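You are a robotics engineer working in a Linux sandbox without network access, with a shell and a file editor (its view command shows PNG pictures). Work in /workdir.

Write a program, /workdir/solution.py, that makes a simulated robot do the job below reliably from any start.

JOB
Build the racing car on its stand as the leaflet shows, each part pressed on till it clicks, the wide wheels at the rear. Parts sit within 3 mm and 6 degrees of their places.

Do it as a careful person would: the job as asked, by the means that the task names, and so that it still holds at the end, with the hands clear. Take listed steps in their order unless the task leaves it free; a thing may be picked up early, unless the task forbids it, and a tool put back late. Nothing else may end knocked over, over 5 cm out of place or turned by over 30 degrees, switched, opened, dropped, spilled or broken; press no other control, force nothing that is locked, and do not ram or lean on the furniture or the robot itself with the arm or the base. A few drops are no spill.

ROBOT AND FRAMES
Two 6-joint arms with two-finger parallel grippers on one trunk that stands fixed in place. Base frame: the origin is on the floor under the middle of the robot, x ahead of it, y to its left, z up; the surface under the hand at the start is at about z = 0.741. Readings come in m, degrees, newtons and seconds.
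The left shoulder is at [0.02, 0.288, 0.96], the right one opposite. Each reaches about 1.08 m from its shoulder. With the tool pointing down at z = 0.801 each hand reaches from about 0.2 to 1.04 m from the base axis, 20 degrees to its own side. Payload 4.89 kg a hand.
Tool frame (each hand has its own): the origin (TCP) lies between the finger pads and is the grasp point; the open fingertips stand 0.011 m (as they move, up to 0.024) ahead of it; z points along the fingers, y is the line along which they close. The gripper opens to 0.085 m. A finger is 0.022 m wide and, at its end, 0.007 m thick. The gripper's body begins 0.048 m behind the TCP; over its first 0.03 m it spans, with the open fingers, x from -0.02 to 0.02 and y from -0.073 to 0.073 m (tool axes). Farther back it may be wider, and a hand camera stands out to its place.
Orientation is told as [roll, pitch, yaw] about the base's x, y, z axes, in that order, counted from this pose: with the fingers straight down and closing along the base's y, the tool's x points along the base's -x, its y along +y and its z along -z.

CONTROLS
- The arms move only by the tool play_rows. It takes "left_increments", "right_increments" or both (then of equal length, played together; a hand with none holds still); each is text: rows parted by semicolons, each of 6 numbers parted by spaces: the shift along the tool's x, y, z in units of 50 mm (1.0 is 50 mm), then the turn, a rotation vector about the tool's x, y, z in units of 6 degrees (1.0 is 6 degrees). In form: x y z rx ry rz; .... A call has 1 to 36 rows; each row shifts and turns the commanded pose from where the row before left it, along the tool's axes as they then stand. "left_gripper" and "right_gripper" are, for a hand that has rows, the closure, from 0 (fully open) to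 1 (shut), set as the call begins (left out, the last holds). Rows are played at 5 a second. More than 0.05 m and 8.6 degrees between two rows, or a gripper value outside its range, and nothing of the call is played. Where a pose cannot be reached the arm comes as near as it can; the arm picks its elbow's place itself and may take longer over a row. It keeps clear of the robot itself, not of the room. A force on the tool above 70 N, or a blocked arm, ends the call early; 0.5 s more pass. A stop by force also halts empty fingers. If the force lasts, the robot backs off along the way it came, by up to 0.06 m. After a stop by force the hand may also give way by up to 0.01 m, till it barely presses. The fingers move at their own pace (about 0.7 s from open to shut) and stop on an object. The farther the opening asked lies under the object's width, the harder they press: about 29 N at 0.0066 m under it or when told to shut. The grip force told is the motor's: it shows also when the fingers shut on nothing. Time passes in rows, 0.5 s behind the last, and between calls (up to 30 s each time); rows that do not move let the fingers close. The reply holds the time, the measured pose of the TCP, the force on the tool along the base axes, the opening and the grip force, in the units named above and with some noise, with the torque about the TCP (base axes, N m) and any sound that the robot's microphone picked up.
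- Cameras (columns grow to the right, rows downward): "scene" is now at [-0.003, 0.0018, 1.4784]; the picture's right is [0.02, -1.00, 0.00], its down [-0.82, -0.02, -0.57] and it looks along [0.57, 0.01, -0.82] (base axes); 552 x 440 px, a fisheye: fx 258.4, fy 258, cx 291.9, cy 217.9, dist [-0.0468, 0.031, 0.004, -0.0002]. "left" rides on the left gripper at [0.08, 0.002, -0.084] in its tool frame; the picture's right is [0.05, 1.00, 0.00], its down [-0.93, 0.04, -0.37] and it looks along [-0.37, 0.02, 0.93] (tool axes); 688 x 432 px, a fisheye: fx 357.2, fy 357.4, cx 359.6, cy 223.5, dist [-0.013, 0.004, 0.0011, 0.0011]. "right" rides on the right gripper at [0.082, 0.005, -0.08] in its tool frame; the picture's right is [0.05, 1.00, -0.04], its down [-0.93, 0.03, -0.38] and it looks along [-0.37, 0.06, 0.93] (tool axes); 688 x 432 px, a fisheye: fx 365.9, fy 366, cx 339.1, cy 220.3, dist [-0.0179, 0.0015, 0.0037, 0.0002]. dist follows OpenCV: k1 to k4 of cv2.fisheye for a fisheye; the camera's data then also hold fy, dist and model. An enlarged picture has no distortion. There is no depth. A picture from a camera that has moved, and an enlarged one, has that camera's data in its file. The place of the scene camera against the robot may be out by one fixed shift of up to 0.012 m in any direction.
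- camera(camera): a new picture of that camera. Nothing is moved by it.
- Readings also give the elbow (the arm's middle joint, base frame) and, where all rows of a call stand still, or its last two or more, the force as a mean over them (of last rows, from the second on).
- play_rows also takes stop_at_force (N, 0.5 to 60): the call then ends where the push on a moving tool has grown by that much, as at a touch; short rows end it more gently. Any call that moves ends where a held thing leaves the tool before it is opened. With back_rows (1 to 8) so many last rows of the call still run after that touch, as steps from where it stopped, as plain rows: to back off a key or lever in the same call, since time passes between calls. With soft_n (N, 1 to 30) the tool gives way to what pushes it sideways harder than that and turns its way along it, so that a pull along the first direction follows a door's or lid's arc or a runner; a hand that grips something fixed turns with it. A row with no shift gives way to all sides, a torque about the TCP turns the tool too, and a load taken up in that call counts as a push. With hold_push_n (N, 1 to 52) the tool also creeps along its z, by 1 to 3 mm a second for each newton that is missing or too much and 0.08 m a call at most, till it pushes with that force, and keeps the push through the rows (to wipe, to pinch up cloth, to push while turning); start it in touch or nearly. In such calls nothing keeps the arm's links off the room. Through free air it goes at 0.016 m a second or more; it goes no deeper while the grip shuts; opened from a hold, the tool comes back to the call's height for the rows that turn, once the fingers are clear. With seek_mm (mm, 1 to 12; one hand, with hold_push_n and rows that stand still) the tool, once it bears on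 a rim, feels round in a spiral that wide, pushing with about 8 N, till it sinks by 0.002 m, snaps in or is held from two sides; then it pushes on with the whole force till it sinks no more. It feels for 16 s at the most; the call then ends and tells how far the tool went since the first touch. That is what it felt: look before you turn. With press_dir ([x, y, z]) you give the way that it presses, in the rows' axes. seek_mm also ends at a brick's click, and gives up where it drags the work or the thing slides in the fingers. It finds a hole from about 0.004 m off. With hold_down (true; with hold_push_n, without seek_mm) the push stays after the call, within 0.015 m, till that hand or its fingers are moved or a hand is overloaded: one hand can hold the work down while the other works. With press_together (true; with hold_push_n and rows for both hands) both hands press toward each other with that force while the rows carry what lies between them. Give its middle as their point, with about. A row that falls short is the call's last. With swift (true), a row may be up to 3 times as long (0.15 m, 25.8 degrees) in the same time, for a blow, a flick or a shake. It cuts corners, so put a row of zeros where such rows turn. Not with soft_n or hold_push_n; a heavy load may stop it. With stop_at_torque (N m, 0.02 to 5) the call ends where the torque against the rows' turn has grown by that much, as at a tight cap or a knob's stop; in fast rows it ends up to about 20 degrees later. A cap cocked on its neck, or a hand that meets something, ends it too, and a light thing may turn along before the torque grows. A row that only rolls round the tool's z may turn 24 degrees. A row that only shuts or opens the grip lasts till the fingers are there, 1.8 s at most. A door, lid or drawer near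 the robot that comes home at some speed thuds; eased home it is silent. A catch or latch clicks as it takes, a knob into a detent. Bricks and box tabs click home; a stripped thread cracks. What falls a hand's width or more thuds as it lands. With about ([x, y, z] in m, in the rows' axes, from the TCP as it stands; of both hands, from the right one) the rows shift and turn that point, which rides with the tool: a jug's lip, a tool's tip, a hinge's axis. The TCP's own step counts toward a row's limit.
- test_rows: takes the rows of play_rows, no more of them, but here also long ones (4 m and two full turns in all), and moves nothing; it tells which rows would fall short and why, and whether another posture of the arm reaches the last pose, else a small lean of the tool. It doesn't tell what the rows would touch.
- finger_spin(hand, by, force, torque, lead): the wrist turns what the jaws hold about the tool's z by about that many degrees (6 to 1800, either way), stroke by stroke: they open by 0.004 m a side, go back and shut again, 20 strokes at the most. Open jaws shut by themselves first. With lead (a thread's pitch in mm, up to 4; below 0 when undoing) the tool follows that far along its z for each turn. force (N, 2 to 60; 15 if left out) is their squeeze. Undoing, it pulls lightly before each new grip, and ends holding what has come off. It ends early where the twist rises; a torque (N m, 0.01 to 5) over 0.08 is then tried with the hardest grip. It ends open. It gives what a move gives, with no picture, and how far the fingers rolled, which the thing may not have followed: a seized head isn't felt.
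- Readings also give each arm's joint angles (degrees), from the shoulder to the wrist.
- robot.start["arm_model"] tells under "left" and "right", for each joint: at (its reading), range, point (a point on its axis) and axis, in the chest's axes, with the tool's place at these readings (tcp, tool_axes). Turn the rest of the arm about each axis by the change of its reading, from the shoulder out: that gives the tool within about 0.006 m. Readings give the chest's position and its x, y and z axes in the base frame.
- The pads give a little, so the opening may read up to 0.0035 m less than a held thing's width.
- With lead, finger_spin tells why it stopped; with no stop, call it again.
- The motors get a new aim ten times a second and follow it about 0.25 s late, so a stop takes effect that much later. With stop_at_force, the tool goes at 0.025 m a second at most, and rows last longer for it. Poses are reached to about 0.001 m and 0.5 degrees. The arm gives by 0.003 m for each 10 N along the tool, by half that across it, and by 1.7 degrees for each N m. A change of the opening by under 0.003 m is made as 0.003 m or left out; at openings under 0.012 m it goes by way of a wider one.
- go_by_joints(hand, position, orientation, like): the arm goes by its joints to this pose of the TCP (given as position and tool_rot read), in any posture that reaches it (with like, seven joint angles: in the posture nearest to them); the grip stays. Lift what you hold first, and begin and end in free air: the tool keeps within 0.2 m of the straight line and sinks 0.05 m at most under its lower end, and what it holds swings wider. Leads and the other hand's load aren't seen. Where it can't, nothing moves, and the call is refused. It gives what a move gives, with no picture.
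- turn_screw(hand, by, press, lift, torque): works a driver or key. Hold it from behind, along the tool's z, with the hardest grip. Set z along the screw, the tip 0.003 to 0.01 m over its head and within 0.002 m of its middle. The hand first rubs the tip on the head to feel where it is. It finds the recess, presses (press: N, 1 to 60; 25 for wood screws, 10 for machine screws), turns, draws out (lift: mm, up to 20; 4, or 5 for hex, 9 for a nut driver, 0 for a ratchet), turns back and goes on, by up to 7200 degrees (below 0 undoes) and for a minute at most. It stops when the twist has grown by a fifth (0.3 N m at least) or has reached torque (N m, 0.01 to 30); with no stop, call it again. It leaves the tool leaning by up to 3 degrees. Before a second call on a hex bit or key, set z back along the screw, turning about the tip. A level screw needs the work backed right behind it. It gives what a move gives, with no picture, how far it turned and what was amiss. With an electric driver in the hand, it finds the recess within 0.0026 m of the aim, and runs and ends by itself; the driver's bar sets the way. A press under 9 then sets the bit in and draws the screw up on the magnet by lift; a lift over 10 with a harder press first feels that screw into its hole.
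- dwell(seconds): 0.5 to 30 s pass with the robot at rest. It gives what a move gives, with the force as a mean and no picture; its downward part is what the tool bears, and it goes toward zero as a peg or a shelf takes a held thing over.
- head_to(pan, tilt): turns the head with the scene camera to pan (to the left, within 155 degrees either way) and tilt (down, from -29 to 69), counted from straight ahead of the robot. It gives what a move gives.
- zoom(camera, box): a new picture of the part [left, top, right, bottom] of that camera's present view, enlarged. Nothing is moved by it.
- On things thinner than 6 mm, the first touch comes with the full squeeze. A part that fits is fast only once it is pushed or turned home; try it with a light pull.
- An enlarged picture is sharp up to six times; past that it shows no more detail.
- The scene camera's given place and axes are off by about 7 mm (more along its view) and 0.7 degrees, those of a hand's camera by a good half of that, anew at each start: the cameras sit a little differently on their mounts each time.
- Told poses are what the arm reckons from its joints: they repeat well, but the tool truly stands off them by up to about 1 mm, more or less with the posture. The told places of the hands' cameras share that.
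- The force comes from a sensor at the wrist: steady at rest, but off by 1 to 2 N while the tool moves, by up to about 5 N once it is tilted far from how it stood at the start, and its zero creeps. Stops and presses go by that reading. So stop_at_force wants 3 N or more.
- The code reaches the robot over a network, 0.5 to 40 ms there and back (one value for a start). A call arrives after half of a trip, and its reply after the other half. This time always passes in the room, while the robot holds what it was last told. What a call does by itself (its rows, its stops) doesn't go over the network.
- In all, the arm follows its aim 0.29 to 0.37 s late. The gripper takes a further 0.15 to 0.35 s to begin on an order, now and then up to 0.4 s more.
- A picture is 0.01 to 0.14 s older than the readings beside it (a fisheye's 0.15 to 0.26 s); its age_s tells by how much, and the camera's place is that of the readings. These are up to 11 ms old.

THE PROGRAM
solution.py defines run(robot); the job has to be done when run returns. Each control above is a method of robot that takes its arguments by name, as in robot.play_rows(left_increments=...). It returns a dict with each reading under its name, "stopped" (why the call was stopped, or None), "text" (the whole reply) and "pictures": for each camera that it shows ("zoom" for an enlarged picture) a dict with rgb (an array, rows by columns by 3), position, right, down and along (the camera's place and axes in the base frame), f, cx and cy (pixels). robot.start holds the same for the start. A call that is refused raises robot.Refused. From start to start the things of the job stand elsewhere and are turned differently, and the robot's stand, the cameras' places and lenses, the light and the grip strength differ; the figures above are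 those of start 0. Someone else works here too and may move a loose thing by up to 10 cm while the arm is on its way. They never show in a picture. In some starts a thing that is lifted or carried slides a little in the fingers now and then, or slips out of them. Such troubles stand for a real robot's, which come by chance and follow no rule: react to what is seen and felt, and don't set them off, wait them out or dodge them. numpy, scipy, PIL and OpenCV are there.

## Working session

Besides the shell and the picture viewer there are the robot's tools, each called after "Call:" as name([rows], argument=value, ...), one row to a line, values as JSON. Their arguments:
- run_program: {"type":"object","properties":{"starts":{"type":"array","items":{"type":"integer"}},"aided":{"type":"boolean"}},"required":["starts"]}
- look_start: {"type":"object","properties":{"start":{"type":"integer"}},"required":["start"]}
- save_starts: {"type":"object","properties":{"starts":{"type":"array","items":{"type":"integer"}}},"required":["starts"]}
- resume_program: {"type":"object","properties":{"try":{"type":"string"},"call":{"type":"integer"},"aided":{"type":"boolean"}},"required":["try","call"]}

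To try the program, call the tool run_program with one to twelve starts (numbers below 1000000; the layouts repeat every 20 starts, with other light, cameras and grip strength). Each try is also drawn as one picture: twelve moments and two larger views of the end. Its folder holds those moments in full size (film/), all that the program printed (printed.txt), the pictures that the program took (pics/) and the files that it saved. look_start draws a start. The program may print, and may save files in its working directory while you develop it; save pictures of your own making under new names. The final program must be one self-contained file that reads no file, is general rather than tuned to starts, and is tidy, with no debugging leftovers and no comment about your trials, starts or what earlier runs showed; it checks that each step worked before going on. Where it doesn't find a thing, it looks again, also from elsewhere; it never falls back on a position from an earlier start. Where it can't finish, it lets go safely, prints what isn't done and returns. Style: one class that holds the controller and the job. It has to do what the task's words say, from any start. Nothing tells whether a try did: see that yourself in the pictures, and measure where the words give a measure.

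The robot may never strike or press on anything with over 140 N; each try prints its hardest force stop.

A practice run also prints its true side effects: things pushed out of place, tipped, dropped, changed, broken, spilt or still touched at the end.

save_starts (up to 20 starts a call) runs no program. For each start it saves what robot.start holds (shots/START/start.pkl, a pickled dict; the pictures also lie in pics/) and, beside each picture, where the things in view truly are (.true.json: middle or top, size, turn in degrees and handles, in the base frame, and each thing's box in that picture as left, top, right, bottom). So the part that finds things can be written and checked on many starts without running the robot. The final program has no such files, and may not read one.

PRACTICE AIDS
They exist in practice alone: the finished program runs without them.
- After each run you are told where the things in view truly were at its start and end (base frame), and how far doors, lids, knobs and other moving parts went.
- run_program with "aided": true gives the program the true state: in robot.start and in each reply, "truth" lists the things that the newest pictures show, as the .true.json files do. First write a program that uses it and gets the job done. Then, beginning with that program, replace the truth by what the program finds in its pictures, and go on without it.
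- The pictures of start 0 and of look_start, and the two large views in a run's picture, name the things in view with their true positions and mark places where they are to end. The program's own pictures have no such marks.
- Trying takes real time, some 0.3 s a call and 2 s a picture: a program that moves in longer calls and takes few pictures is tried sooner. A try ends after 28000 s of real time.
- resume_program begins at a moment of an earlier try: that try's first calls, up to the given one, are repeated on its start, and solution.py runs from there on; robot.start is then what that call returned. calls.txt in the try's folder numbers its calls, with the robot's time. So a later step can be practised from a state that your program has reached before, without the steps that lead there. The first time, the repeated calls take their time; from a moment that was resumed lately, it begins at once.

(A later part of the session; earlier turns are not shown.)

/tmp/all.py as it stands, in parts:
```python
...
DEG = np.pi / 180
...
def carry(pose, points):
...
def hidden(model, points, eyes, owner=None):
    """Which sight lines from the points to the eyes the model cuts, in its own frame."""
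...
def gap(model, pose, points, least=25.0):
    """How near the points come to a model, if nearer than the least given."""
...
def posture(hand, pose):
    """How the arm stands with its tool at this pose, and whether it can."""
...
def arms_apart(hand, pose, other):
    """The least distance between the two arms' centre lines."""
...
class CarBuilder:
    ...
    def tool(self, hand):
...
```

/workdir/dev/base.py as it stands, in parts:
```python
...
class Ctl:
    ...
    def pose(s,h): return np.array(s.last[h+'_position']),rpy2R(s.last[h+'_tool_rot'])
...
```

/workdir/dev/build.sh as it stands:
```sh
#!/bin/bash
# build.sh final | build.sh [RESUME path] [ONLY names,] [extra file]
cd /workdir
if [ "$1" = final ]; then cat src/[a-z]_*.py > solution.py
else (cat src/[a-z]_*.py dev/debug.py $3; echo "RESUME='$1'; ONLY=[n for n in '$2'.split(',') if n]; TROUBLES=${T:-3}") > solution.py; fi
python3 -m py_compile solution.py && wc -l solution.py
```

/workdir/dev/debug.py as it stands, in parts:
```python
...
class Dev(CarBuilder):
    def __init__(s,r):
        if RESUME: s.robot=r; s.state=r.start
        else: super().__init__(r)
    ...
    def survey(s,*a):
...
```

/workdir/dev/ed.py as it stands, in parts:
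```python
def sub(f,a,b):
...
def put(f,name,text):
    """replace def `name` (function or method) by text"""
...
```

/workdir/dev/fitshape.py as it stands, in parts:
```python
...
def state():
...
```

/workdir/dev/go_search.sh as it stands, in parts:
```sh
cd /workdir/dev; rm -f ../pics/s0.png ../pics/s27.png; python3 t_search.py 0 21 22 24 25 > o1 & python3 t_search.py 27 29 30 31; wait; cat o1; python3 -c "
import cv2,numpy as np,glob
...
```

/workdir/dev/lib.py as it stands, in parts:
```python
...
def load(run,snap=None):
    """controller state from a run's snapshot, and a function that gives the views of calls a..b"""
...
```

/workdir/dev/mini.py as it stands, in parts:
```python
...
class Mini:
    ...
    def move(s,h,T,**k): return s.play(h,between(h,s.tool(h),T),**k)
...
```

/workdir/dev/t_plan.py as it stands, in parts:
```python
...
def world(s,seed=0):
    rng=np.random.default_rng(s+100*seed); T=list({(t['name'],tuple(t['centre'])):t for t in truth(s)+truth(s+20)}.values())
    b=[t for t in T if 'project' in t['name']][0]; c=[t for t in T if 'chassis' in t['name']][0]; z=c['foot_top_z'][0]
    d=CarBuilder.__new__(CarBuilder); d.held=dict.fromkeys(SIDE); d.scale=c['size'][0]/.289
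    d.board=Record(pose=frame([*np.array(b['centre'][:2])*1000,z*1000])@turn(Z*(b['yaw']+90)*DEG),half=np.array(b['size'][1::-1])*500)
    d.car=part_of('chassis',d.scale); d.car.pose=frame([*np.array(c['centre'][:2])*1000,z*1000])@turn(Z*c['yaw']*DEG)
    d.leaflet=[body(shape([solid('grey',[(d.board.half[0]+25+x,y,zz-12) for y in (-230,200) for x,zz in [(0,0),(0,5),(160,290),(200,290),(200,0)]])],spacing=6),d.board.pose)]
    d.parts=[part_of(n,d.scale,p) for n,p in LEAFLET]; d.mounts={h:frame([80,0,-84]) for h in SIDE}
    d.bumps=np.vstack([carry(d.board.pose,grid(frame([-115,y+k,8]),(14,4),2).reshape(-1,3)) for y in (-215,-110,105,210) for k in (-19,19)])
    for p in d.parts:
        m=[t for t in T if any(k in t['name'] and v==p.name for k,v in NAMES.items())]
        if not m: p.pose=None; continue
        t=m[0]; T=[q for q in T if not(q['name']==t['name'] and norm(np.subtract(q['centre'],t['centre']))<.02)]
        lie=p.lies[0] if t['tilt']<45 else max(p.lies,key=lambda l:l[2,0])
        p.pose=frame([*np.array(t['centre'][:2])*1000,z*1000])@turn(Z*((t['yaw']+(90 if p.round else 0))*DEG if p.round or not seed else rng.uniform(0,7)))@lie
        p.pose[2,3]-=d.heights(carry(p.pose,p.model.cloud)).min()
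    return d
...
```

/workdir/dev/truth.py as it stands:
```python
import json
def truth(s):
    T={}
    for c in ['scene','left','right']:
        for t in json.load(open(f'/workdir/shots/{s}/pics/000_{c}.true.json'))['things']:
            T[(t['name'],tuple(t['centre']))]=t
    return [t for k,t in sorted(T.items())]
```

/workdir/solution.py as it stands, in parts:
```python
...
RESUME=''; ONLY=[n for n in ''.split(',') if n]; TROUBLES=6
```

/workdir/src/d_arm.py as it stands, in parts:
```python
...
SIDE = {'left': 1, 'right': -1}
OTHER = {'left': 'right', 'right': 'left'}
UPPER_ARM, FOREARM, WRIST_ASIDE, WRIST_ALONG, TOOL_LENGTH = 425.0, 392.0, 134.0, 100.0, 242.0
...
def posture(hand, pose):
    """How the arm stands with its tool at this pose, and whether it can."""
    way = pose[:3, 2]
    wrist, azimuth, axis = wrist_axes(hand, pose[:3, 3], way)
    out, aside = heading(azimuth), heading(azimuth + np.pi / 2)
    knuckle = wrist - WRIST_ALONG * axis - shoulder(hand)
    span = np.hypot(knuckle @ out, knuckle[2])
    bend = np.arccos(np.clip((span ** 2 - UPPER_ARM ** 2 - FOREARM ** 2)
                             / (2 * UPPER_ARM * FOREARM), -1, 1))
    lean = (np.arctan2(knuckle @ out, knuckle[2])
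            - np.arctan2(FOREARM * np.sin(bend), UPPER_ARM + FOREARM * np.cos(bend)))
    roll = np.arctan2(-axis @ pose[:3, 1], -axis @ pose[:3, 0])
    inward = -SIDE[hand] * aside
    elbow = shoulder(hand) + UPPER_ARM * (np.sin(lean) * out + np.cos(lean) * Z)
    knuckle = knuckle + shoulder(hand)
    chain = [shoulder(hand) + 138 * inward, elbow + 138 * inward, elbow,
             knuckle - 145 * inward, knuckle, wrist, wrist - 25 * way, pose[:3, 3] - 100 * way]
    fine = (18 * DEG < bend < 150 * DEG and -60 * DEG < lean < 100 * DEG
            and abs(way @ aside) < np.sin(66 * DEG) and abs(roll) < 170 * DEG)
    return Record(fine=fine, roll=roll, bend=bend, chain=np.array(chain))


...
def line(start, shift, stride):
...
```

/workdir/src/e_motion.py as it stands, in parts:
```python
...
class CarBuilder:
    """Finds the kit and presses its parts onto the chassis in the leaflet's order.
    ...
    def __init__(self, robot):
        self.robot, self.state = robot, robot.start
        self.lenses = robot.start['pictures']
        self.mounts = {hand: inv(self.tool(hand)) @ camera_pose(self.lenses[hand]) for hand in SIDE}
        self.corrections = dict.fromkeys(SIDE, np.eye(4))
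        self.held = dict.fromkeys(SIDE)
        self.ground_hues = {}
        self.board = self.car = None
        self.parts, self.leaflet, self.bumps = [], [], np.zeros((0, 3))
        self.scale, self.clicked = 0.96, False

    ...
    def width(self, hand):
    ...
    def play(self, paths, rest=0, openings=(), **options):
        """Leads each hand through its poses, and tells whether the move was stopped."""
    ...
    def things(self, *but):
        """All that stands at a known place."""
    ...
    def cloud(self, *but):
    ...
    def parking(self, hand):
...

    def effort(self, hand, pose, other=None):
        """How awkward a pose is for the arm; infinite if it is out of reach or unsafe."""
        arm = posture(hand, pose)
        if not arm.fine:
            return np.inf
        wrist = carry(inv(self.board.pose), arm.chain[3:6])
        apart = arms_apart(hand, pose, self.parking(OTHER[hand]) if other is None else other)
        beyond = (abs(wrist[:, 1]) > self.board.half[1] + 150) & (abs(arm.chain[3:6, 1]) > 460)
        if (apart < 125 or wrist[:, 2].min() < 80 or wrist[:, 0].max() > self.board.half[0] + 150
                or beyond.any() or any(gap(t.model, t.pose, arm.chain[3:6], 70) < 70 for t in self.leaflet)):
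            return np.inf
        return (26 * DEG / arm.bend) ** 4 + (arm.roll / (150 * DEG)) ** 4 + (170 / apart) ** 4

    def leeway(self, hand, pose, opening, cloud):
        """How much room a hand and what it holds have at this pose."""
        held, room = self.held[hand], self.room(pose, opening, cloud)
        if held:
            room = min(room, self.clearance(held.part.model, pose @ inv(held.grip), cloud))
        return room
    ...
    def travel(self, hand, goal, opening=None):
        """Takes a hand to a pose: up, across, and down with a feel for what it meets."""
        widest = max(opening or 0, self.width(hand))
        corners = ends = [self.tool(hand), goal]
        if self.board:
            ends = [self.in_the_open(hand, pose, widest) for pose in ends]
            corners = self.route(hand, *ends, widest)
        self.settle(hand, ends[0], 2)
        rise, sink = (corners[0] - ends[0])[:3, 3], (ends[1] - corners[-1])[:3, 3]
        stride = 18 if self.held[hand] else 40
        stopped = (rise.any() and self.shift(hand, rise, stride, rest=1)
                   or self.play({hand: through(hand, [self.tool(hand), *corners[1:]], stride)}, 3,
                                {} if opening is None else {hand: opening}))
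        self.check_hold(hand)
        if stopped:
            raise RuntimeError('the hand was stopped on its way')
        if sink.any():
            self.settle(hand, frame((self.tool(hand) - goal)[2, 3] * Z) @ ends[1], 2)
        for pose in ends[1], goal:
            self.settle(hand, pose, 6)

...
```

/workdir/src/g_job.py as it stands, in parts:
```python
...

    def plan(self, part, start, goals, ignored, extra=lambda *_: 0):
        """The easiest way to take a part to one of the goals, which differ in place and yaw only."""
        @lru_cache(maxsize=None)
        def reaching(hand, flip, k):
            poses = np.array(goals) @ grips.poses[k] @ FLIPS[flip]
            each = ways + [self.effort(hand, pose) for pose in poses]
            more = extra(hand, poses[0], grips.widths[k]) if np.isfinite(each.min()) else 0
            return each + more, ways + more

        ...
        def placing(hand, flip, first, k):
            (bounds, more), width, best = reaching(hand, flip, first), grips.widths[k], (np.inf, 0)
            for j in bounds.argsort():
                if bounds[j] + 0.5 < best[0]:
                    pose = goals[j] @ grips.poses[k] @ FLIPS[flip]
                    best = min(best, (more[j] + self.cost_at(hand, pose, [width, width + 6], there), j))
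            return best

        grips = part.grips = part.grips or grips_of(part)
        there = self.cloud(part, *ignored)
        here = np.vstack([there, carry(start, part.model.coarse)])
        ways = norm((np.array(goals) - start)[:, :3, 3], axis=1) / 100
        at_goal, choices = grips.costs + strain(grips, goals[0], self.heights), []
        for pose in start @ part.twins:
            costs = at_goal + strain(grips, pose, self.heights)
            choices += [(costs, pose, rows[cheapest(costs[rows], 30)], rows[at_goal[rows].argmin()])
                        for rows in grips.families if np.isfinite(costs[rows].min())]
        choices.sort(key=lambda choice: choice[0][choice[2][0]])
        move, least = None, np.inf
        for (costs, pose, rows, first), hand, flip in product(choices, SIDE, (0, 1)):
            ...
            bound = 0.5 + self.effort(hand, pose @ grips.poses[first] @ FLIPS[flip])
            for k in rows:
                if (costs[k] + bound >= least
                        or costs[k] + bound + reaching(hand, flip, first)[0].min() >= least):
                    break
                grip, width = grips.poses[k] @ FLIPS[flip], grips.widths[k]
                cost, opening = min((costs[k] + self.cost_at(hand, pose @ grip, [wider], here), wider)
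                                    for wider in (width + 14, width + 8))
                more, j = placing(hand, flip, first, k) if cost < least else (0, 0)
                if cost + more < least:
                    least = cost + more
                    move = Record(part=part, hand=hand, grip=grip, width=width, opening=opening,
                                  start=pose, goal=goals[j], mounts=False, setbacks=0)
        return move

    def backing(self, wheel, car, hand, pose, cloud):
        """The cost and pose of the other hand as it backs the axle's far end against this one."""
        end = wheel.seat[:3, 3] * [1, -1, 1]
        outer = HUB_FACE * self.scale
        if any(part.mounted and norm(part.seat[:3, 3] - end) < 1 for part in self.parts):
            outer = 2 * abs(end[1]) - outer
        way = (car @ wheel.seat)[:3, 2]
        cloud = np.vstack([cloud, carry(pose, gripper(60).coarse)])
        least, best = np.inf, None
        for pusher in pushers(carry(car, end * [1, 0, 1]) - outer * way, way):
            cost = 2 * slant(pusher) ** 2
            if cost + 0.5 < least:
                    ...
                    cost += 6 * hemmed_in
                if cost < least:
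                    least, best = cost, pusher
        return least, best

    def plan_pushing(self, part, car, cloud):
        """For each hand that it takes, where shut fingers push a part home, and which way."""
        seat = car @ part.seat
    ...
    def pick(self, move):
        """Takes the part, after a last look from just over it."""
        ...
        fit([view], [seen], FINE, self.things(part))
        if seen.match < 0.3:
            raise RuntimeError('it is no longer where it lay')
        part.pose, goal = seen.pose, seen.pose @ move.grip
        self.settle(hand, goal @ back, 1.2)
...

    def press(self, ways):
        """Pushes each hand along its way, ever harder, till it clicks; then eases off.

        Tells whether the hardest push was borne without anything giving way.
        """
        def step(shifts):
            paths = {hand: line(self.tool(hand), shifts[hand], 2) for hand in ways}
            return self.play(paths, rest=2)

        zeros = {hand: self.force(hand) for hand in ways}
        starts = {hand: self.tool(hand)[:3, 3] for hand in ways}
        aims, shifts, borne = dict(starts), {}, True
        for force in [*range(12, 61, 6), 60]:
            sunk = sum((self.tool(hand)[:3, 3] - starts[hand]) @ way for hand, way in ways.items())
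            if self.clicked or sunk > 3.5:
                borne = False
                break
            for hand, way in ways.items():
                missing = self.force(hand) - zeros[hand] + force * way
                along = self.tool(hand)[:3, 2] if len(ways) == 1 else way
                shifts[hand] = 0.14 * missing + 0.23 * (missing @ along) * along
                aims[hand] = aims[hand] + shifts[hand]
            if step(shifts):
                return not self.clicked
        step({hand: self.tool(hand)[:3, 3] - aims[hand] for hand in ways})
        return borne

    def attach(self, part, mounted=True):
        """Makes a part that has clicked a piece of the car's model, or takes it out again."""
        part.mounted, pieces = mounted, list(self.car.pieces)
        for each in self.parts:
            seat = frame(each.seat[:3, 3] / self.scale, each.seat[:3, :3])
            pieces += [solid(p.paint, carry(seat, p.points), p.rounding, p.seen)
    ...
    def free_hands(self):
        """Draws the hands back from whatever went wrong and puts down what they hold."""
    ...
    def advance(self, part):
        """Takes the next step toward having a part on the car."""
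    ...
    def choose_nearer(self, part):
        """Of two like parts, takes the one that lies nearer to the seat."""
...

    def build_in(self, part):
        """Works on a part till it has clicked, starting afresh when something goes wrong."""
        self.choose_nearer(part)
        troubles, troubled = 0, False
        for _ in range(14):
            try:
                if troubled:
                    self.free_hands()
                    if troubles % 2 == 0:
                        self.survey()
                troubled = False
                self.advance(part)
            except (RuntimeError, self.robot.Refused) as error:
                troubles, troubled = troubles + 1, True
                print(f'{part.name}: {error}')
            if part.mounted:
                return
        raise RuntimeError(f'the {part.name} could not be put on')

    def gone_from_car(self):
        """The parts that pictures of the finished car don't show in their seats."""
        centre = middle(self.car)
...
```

```bash
cd /workdir && cat > dev/t_tmp.py <<'EOF'
from lib import *
d,views=load('025_start2',403)
print(d.state['text'])
a=posture('left',d.tool('left')); print(a.roll/DEG,a.bend/DEG,a.chain, arms_apart('left',d.tool('left'),d.tool('right')))
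print(posture('right',d.tool('right')).chain)
cam=carry(d.tool('left'),np.array([82,0,-100.])); print('camera',cam, 'right cam',carry(d.tool('right'),np.array([82,0,-100.])))
EOF
cd dev; python3 t_tmp.py
```

```text
time: 1029.5
left_position: [0.6212, -0.0995, 0.9006]
left_tool_rot: [-29.7, -10.7, -160.5]
left_ft_force: [-0.9, 0.8, 1.2]
left_torque: [-0.09, -0.14, 0.02]
left_gripper_width: 0.0638
left_gripper_force: 0.0
left_joint angles: [35.5, 74.6, 0.0, 3.0, 47.3, 98.8, -125.5]
left_elbow: [0.389, 0.176, 1.073]
left hand out of reach, approached as far as the arm can: row 2 (row 2: joint 3 at its end (1 is at the shoulder); short by 0.004 m and 1.0 degrees)
right_position: [0.4014, -0.3809, 1.0599]
right_tool_rot: [0.3, 0.1, 0.2]
right_ft_force: [0.1, -0.2, -0.2]
right_torque: [0.02, 0.01, -0.02]
right_gripper_width: 0.0851
right_gripper_force: 0.0
right_joint angles: [-16.6, -24.0, 0.0, 120.7, 96.6, 89.7, -16.9]
right_elbow: [-0.103, -0.364, 1.3481]
left joints allow a turn about the tool's z of: [50.0, -300.0]
chest position: [-0.0, 0.0001, 0.96]
chest axes: [[1.0, 0.0, 0.0], [0.0, 1.0, 0.0], [0.0, 0.0, 1.0]]
head pan, tilt: [0.0, 44.9]
-125.48263230968023 0.0 [[ -20.12  307.64  960.  ]
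 [ 315.66   68.22 1062.77]
 [ 395.77  180.59 1062.77]
 [ 711.88  -31.3  1157.57]
 [ 627.7  -149.36 1157.57]
 [ 698.01 -199.5  1107.15]
 [ 705.95 -209.83 1128.49]
 [ 652.94 -140.82  985.95]] 324.0223351738212
[[  99.46 -287.76  960.  ]
 [ -65.87 -238.43 1348.4 ]
 [-105.33 -370.66 1348.4 ]
 [ 264.54 -492.52 1302.21]
 [ 306.   -353.57 1302.21]
 [ 401.83 -382.17 1301.9 ]
 [ 401.87 -382.3  1326.9 ]
 [ 401.58 -381.42 1159.9 ]]
camera [ 728.89 -113.92  970.73] right cam [ 319.58 -381.71 1160.04]
```

```bash
cd /workdir && cat > /tmp/e3.py <<'EOF'
import sys; sys.path.insert(0,'/workdir/dev')
from ed import *
f='src/d_arm.py'
sub(f,"""    span = np.hypot(knuckle @ out, knuckle[2])
""","""    span, drawn_off = [np.hypot(k @ out, k[2]) for k in (knuckle, knuckle + 30 * Z - 50 * way)]
""")
sub(f,"""    return Record(fine=fine, roll=roll, bend=bend, chain=np.array(chain))""",
"""    return Record(fine=fine, roll=roll, bend=bend, chain=np.array(chain),
                  stretched=drawn_off > UPPER_ARM + FOREARM - 8)""")
f='src/e_motion.py'
sub(f,"""        self.ground_hues = {}
""","""        self.goals = {hand: self.tool(hand) for hand in SIDE}
        self.mishaps = []  # where the hands were bound whenever the present part gave trouble
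        self.ground_hues = {}
""")
put(f,'effort','''
    def effort(self, hand, pose, other=None):
        """How awkward a pose is for the arm; infinite if it is out of reach or unsafe."""
        arm = posture(hand, pose)
        changes = [goals[hand] - pose for goals in self.mishaps]
        failures = sum(norm(c[:3, 3]) < 80 and norm(c[:3, :3]) < 0.6 for c in changes)
        if not arm.fine or failures > 3:
            return np.inf
        wrist = arm.chain[3:6]
        x, y, z = carry(inv(self.board.pose), wrist).T
        far, wide = self.board.half + 150
        apart = arms_apart(hand, pose, self.parking(OTHER[hand]) if other is None else other)
        if (apart < 125 or ((z < 80) | (x > far) | (abs(y) > wide) & (abs(wrist[:, 1]) > 460)).any()
                or any(gap(thing.model, thing.pose, wrist, 70) < 70 for thing in self.leaflet)):
            return np.inf
        return ((26 * DEG / arm.bend) ** 4 + (arm.roll / (150 * DEG)) ** 4 + (170 / apart) ** 4
                + 6 * arm.stretched + failures ** 3)
''')
sub(f,"""        widest = max(opening or 0, self.width(hand))
""","""        widest, self.goals[hand] = max(opening or 0, self.width(hand)), goal
""")
f='src/g_job.py'
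sub(f,"""    def plan(self, part, start""","""    def screened(self, hand, pose, points, things):
        \"\"\"What share of the points the things hide from a hand that nears this pose.\"\"\"
        eye = carry(pose, self.mounts[hand][:3, 3] - 40 * Z)
        cut = [hidden(t.model, carry(inv(t.pose), points), carry(inv(t.pose), eye)) for t in things]
        return np.any(cut, axis=0).mean()

    def plan(self, part, start""")
sub(f,"""        there = self.cloud(part, *ignored)
        here = np.vstack([there, carry(start, part.model.coarse)])
""","""        others, there = self.things(part, *ignored), self.cloud(part, *ignored)
        lying = carry(start, part.model.coarse)
        here = np.vstack([there, lying])
""")
sub(f,"""                more, j = placing(hand, flip, first, k) if cost < least else (0, 0)
                if cost + more < least:
                    least = cost + more
""","""                if cost < least:
                    more, j = placing(hand, flip, first, k)
                    cost += more + 12 * self.screened(hand, pose @ grip, lying[::20], others) ** 2
                if cost < least:
                    least = cost
""")
sub(f,"""        if seen.match < 0.3:
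            raise RuntimeError('it is no longer where it lay')
""","""        if seen.length < 2 * part.model.radius:
            seen.pose = move.start
        elif seen.match < 0.3:
            raise RuntimeError('it is no longer where it lay')
""")
put(f,'press','''
    def press(self, ways):
        """Pushes each hand along its way, ever harder, till it clicks; then eases off.

        One hand gives way sideways, so that the car doesn't slide. Two hands keep their line,
        so that it doesn't roll. Tells whether the hardest push was borne with nothing giving way.
        """
        def step(shifts):
            paths = {hand: line(self.tool(hand), shifts[hand], 2) for hand in ways}
            return self.play(paths, rest=2)

        zeros = {hand: self.force(hand) for hand in ways}
        starts = {hand: self.tool(hand)[:3, 3] for hand in ways}
        aims, shifts, borne = dict(starts), {}, True
        for force in [*range(12, 61, 6), 60]:
            gone = {hand: self.tool(hand)[:3, 3] - starts[hand] for hand in ways}
            if self.clicked or sum(gone[hand] @ ways[hand] - 2 for hand in ways) > 1.5:
                borne = False
                break
            for hand, way in ways.items():
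                missing, along = self.force(hand) - zeros[hand] + force * way, self.tool(hand)[:3, 2]
                if len(ways) == 1:
                    shifts[hand] = 0.14 * missing + 0.23 * (missing @ along) * along
                else:
                    drift = gone[hand] - (gone[hand] @ way) * way
                    shifts[hand] = 0.37 * (missing @ way) * way - 0.5 * drift
                aims[hand] = aims[hand] + shifts[hand]
            if step(shifts):
                return not self.clicked
        step({hand: self.tool(hand)[:3, 3] - aims[hand] for hand in ways})
        return borne
''')
put(f,'build_in','''
    def build_in(self, part):
        """Works on a part till it has clicked, starting afresh when something goes wrong."""
        self.choose_nearer(part)
        self.mishaps, troubled = [], False
        for _ in range(16):
            try:
                if troubled:
                    self.free_hands()
                    if len(self.mishaps) % 2 == 0:
                        self.survey()
                troubled = False
                self.advance(part)
            except (RuntimeError, self.robot.Refused) as error:
                self.mishaps.append(dict(self.goals))
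                troubled = True
                print(f'{part.name}: {error}')
            if part.mounted:
                return
        raise RuntimeError(f'the {part.name} could not be put on')
''')
sub('dev/t_plan.py',"d.held=dict.fromkeys(SIDE);","d.held=dict.fromkeys(SIDE); d.mishaps=[];")
sub('dev/lib.py',"d=CarBuilder.__new__(CarBuilder);","d=CarBuilder.__new__(CarBuilder); d.mishaps=[]; d.goals={};")
sub('dev/debug.py',"if RESUME: s.robot=r; s.state=r.start","if RESUME: s.robot=r; s.state=r.start; s.mishaps=[]; s.goals={h:s.tool(h) for h in SIDE}")
EOF
python3 /tmp/e3.py; cd dev; (timeout 550 python3 t_plan.py "range(0,20,2)" 0 > /tmp/p0.txt 2>&1 & timeout 550 python3 t_plan.py "range(1,20,2)" 0 > /tmp/p1.txt 2>&1; wait); cat /tmp/p0.txt /tmp/p1.txt | cut -c1-260
```

```text
0 [ 760   -8 -111] 53s radi:l1/1:l29/60 dash:l30/60 wing:r39/45
2 [ 685   14 -171] 82s radi:l1/1:l29/60 dash:l45/45 hoop(13s) wing:r24/60 rear:L30/33(25s)
4 [ 762 -154   66] 59s radi:l1/1:r29/60(14s) dash:l45/45 hoop:R15/15 wing:r24/60 nose:R15/15
6 [ 774 -169 -113] 51s radi:l29/60:R15/15 seat:L15/15 dash:l0/0:l45/45 wing:r24/60 nose:L15/15
8 [ 706 -134 -102] 66s radi:l29/60 dash:r30/60 hoop:L15/15(14s) wing:r39/45
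10 [764   7  84] 56s radi:l44/45 dash:l0/0:l30/60 inta:R15/15 gear:r15/15 wing:r39/45:R15/15
12 [ 725  -48 -110] 70s radi:l1/1:l29/60(16s) dash:l45/45 hoop(12s) wing:r39/45
14 [ 730 -107  -89] 58s radi:l44/45 dash:r45/45 hoop(12s) wing:r39/45
1 [ 685 -195 -101] 57s radi:l15/15:l29/60 dash:l45/45 wing:r40/45
3 [618 -26  95] 67s radi:l1/1:l44/45 dash:l45/45 wing:r40/45
5 [ 741  -94 -117] 54s radi:l29/60 dash:r45/45 wing:r39/45 nose:L15/15
7 [728  14  46] 60s dash:r30/60 hoop:L15/15(15s) wing:r40/45:L15/15
9 [ 811 -160 -103] 46s radi:l44/45:L15/15 seat:L30/30 dash:l45/45 wing:r39/45 rear:L15/30
11 [ 706 -103   93] 78s radi:l29/60 dash:l30/60 hoop:R15/15(16s) wing:r39/45 nose:R15/15 rear:FRONr0/0(22s)
13 [694 -69  62] 64s radi:r29/60 dash:r0/0:r45/45 hoop(13s) wing:r40/45
15 [809 -25 -89] 58s radi:l1/1:l29/60 dash:r45/45:l30/60 hoop:L15/15 wing:r40/45 nose:L15/15
```

```bash
cd /workdir && T=4 dev/build.sh /workdir/runs/025_start18/snap282.pkl "" && ls runs/025_start16/*.pkl | tr '\n' ' '
```

```text
2301 solution.py
runs/025_start16/snap115.pkl runs/025_start16/snap178.pkl runs/025_start16/snap227.pkl runs/025_start16/snap254.pkl runs/025_start16/snap287.pkl runs/025_start16/snap316.pkl runs/025_start16/snap346.pkl runs/025_start16/snap429.pkl runs/025_start16/snap43.pkl runs/025_start16/snap472.pkl runs/025_start16/snap550.pkl runs/025_start16/snap584.pkl runs/025_start16/snap627.pkl runs/025_start16/snap716.pkl runs/025_start16/snap762.pkl runs/025_start16/snap81.pkl 
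```

Call:
resume_program(try="025_start18", call=282, aided=true)

```text
start 18: the program ran to its end; ended at 1637 s after 411 calls; force stops 0; side effects: none; picture: runs/026_start18/film.png
truly, at the start (base frame, m): racing car chassis middle [0.758, -0.149, 0.782], turned -107.0 degrees; copper radiator middle [0.803, 0.096, 0.76], turned -50.0 degrees; green nose cowl middle [1.016, 0.076, 0.764], turned 163.0 degrees; tan racing seat middle [0.931, 0.186, 0.775], turned 176.0 degrees; black dashboard middle [0.821, 0.2, 0.764], turned -109.0 degrees; silver roll hoop middle [0.783, 0.146, 0.785], turned -111.0 degrees; racing engine middle [0.817, -0.352, 0.771], turned -110.0 degrees; gold intake block middle [0.674, -0.39, 0.766], turned 56.0 degrees; grey gearbox middle [0.863, -0.475, 0.764], turned -167.0 degrees; yellow rear wing middle [0.768, -0.528, 0.77], turned 66.0 degrees; front racing wheel middle [0.697, 0.075, 0.778], turned 79.0 degrees; front racing wheel middle [0.67, -0.024, 0.778], turned 70.0 degrees; rear racing wheel middle [0.6, -0.229, 0.781], turned 75.0 degrees; rear racing wheel middle [0.575, -0.327, 0.781], turned 69.0 degrees; blue project board middle [0.755, -0.158, 0.752], turned -105.0 degrees
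truly, at the end (base frame, m): racing car chassis middle [0.758, -0.151, 0.782], turned -108.0 degrees; copper radiator middle [0.792, -0.046, 0.796], turned 72.0 degrees; green nose cowl middle [0.786, -0.062, 0.802], turned -108.0 degrees; tan racing seat middle [0.754, -0.162, 0.81], turned -107.0 degrees; black dashboard middle [0.768, -0.118, 0.805], turned -108.0 degrees; silver roll hoop middle [0.745, -0.191, 0.82], turned 71.0 degrees; racing engine middle [0.735, -0.221, 0.806], turned -108.0 degrees; gold intake block middle [0.735, -0.221, 0.828], turned 72.0 degrees; grey gearbox middle [0.722, -0.264, 0.802], turned -108.0 degrees; yellow rear wing middle [0.72, -0.27, 0.832], turned -109.0 degrees; front racing wheel middle [0.837, -0.091, 0.795], turned 72.0 degrees; front racing wheel middle [0.729, -0.056, 0.795], turned -108.0 degrees; rear racing wheel middle [0.669, -0.23, 0.795], turned -108.0 degrees; rear racing wheel middle [0.784, -0.267, 0.795], turned 72.0 degrees
The car is built.
```

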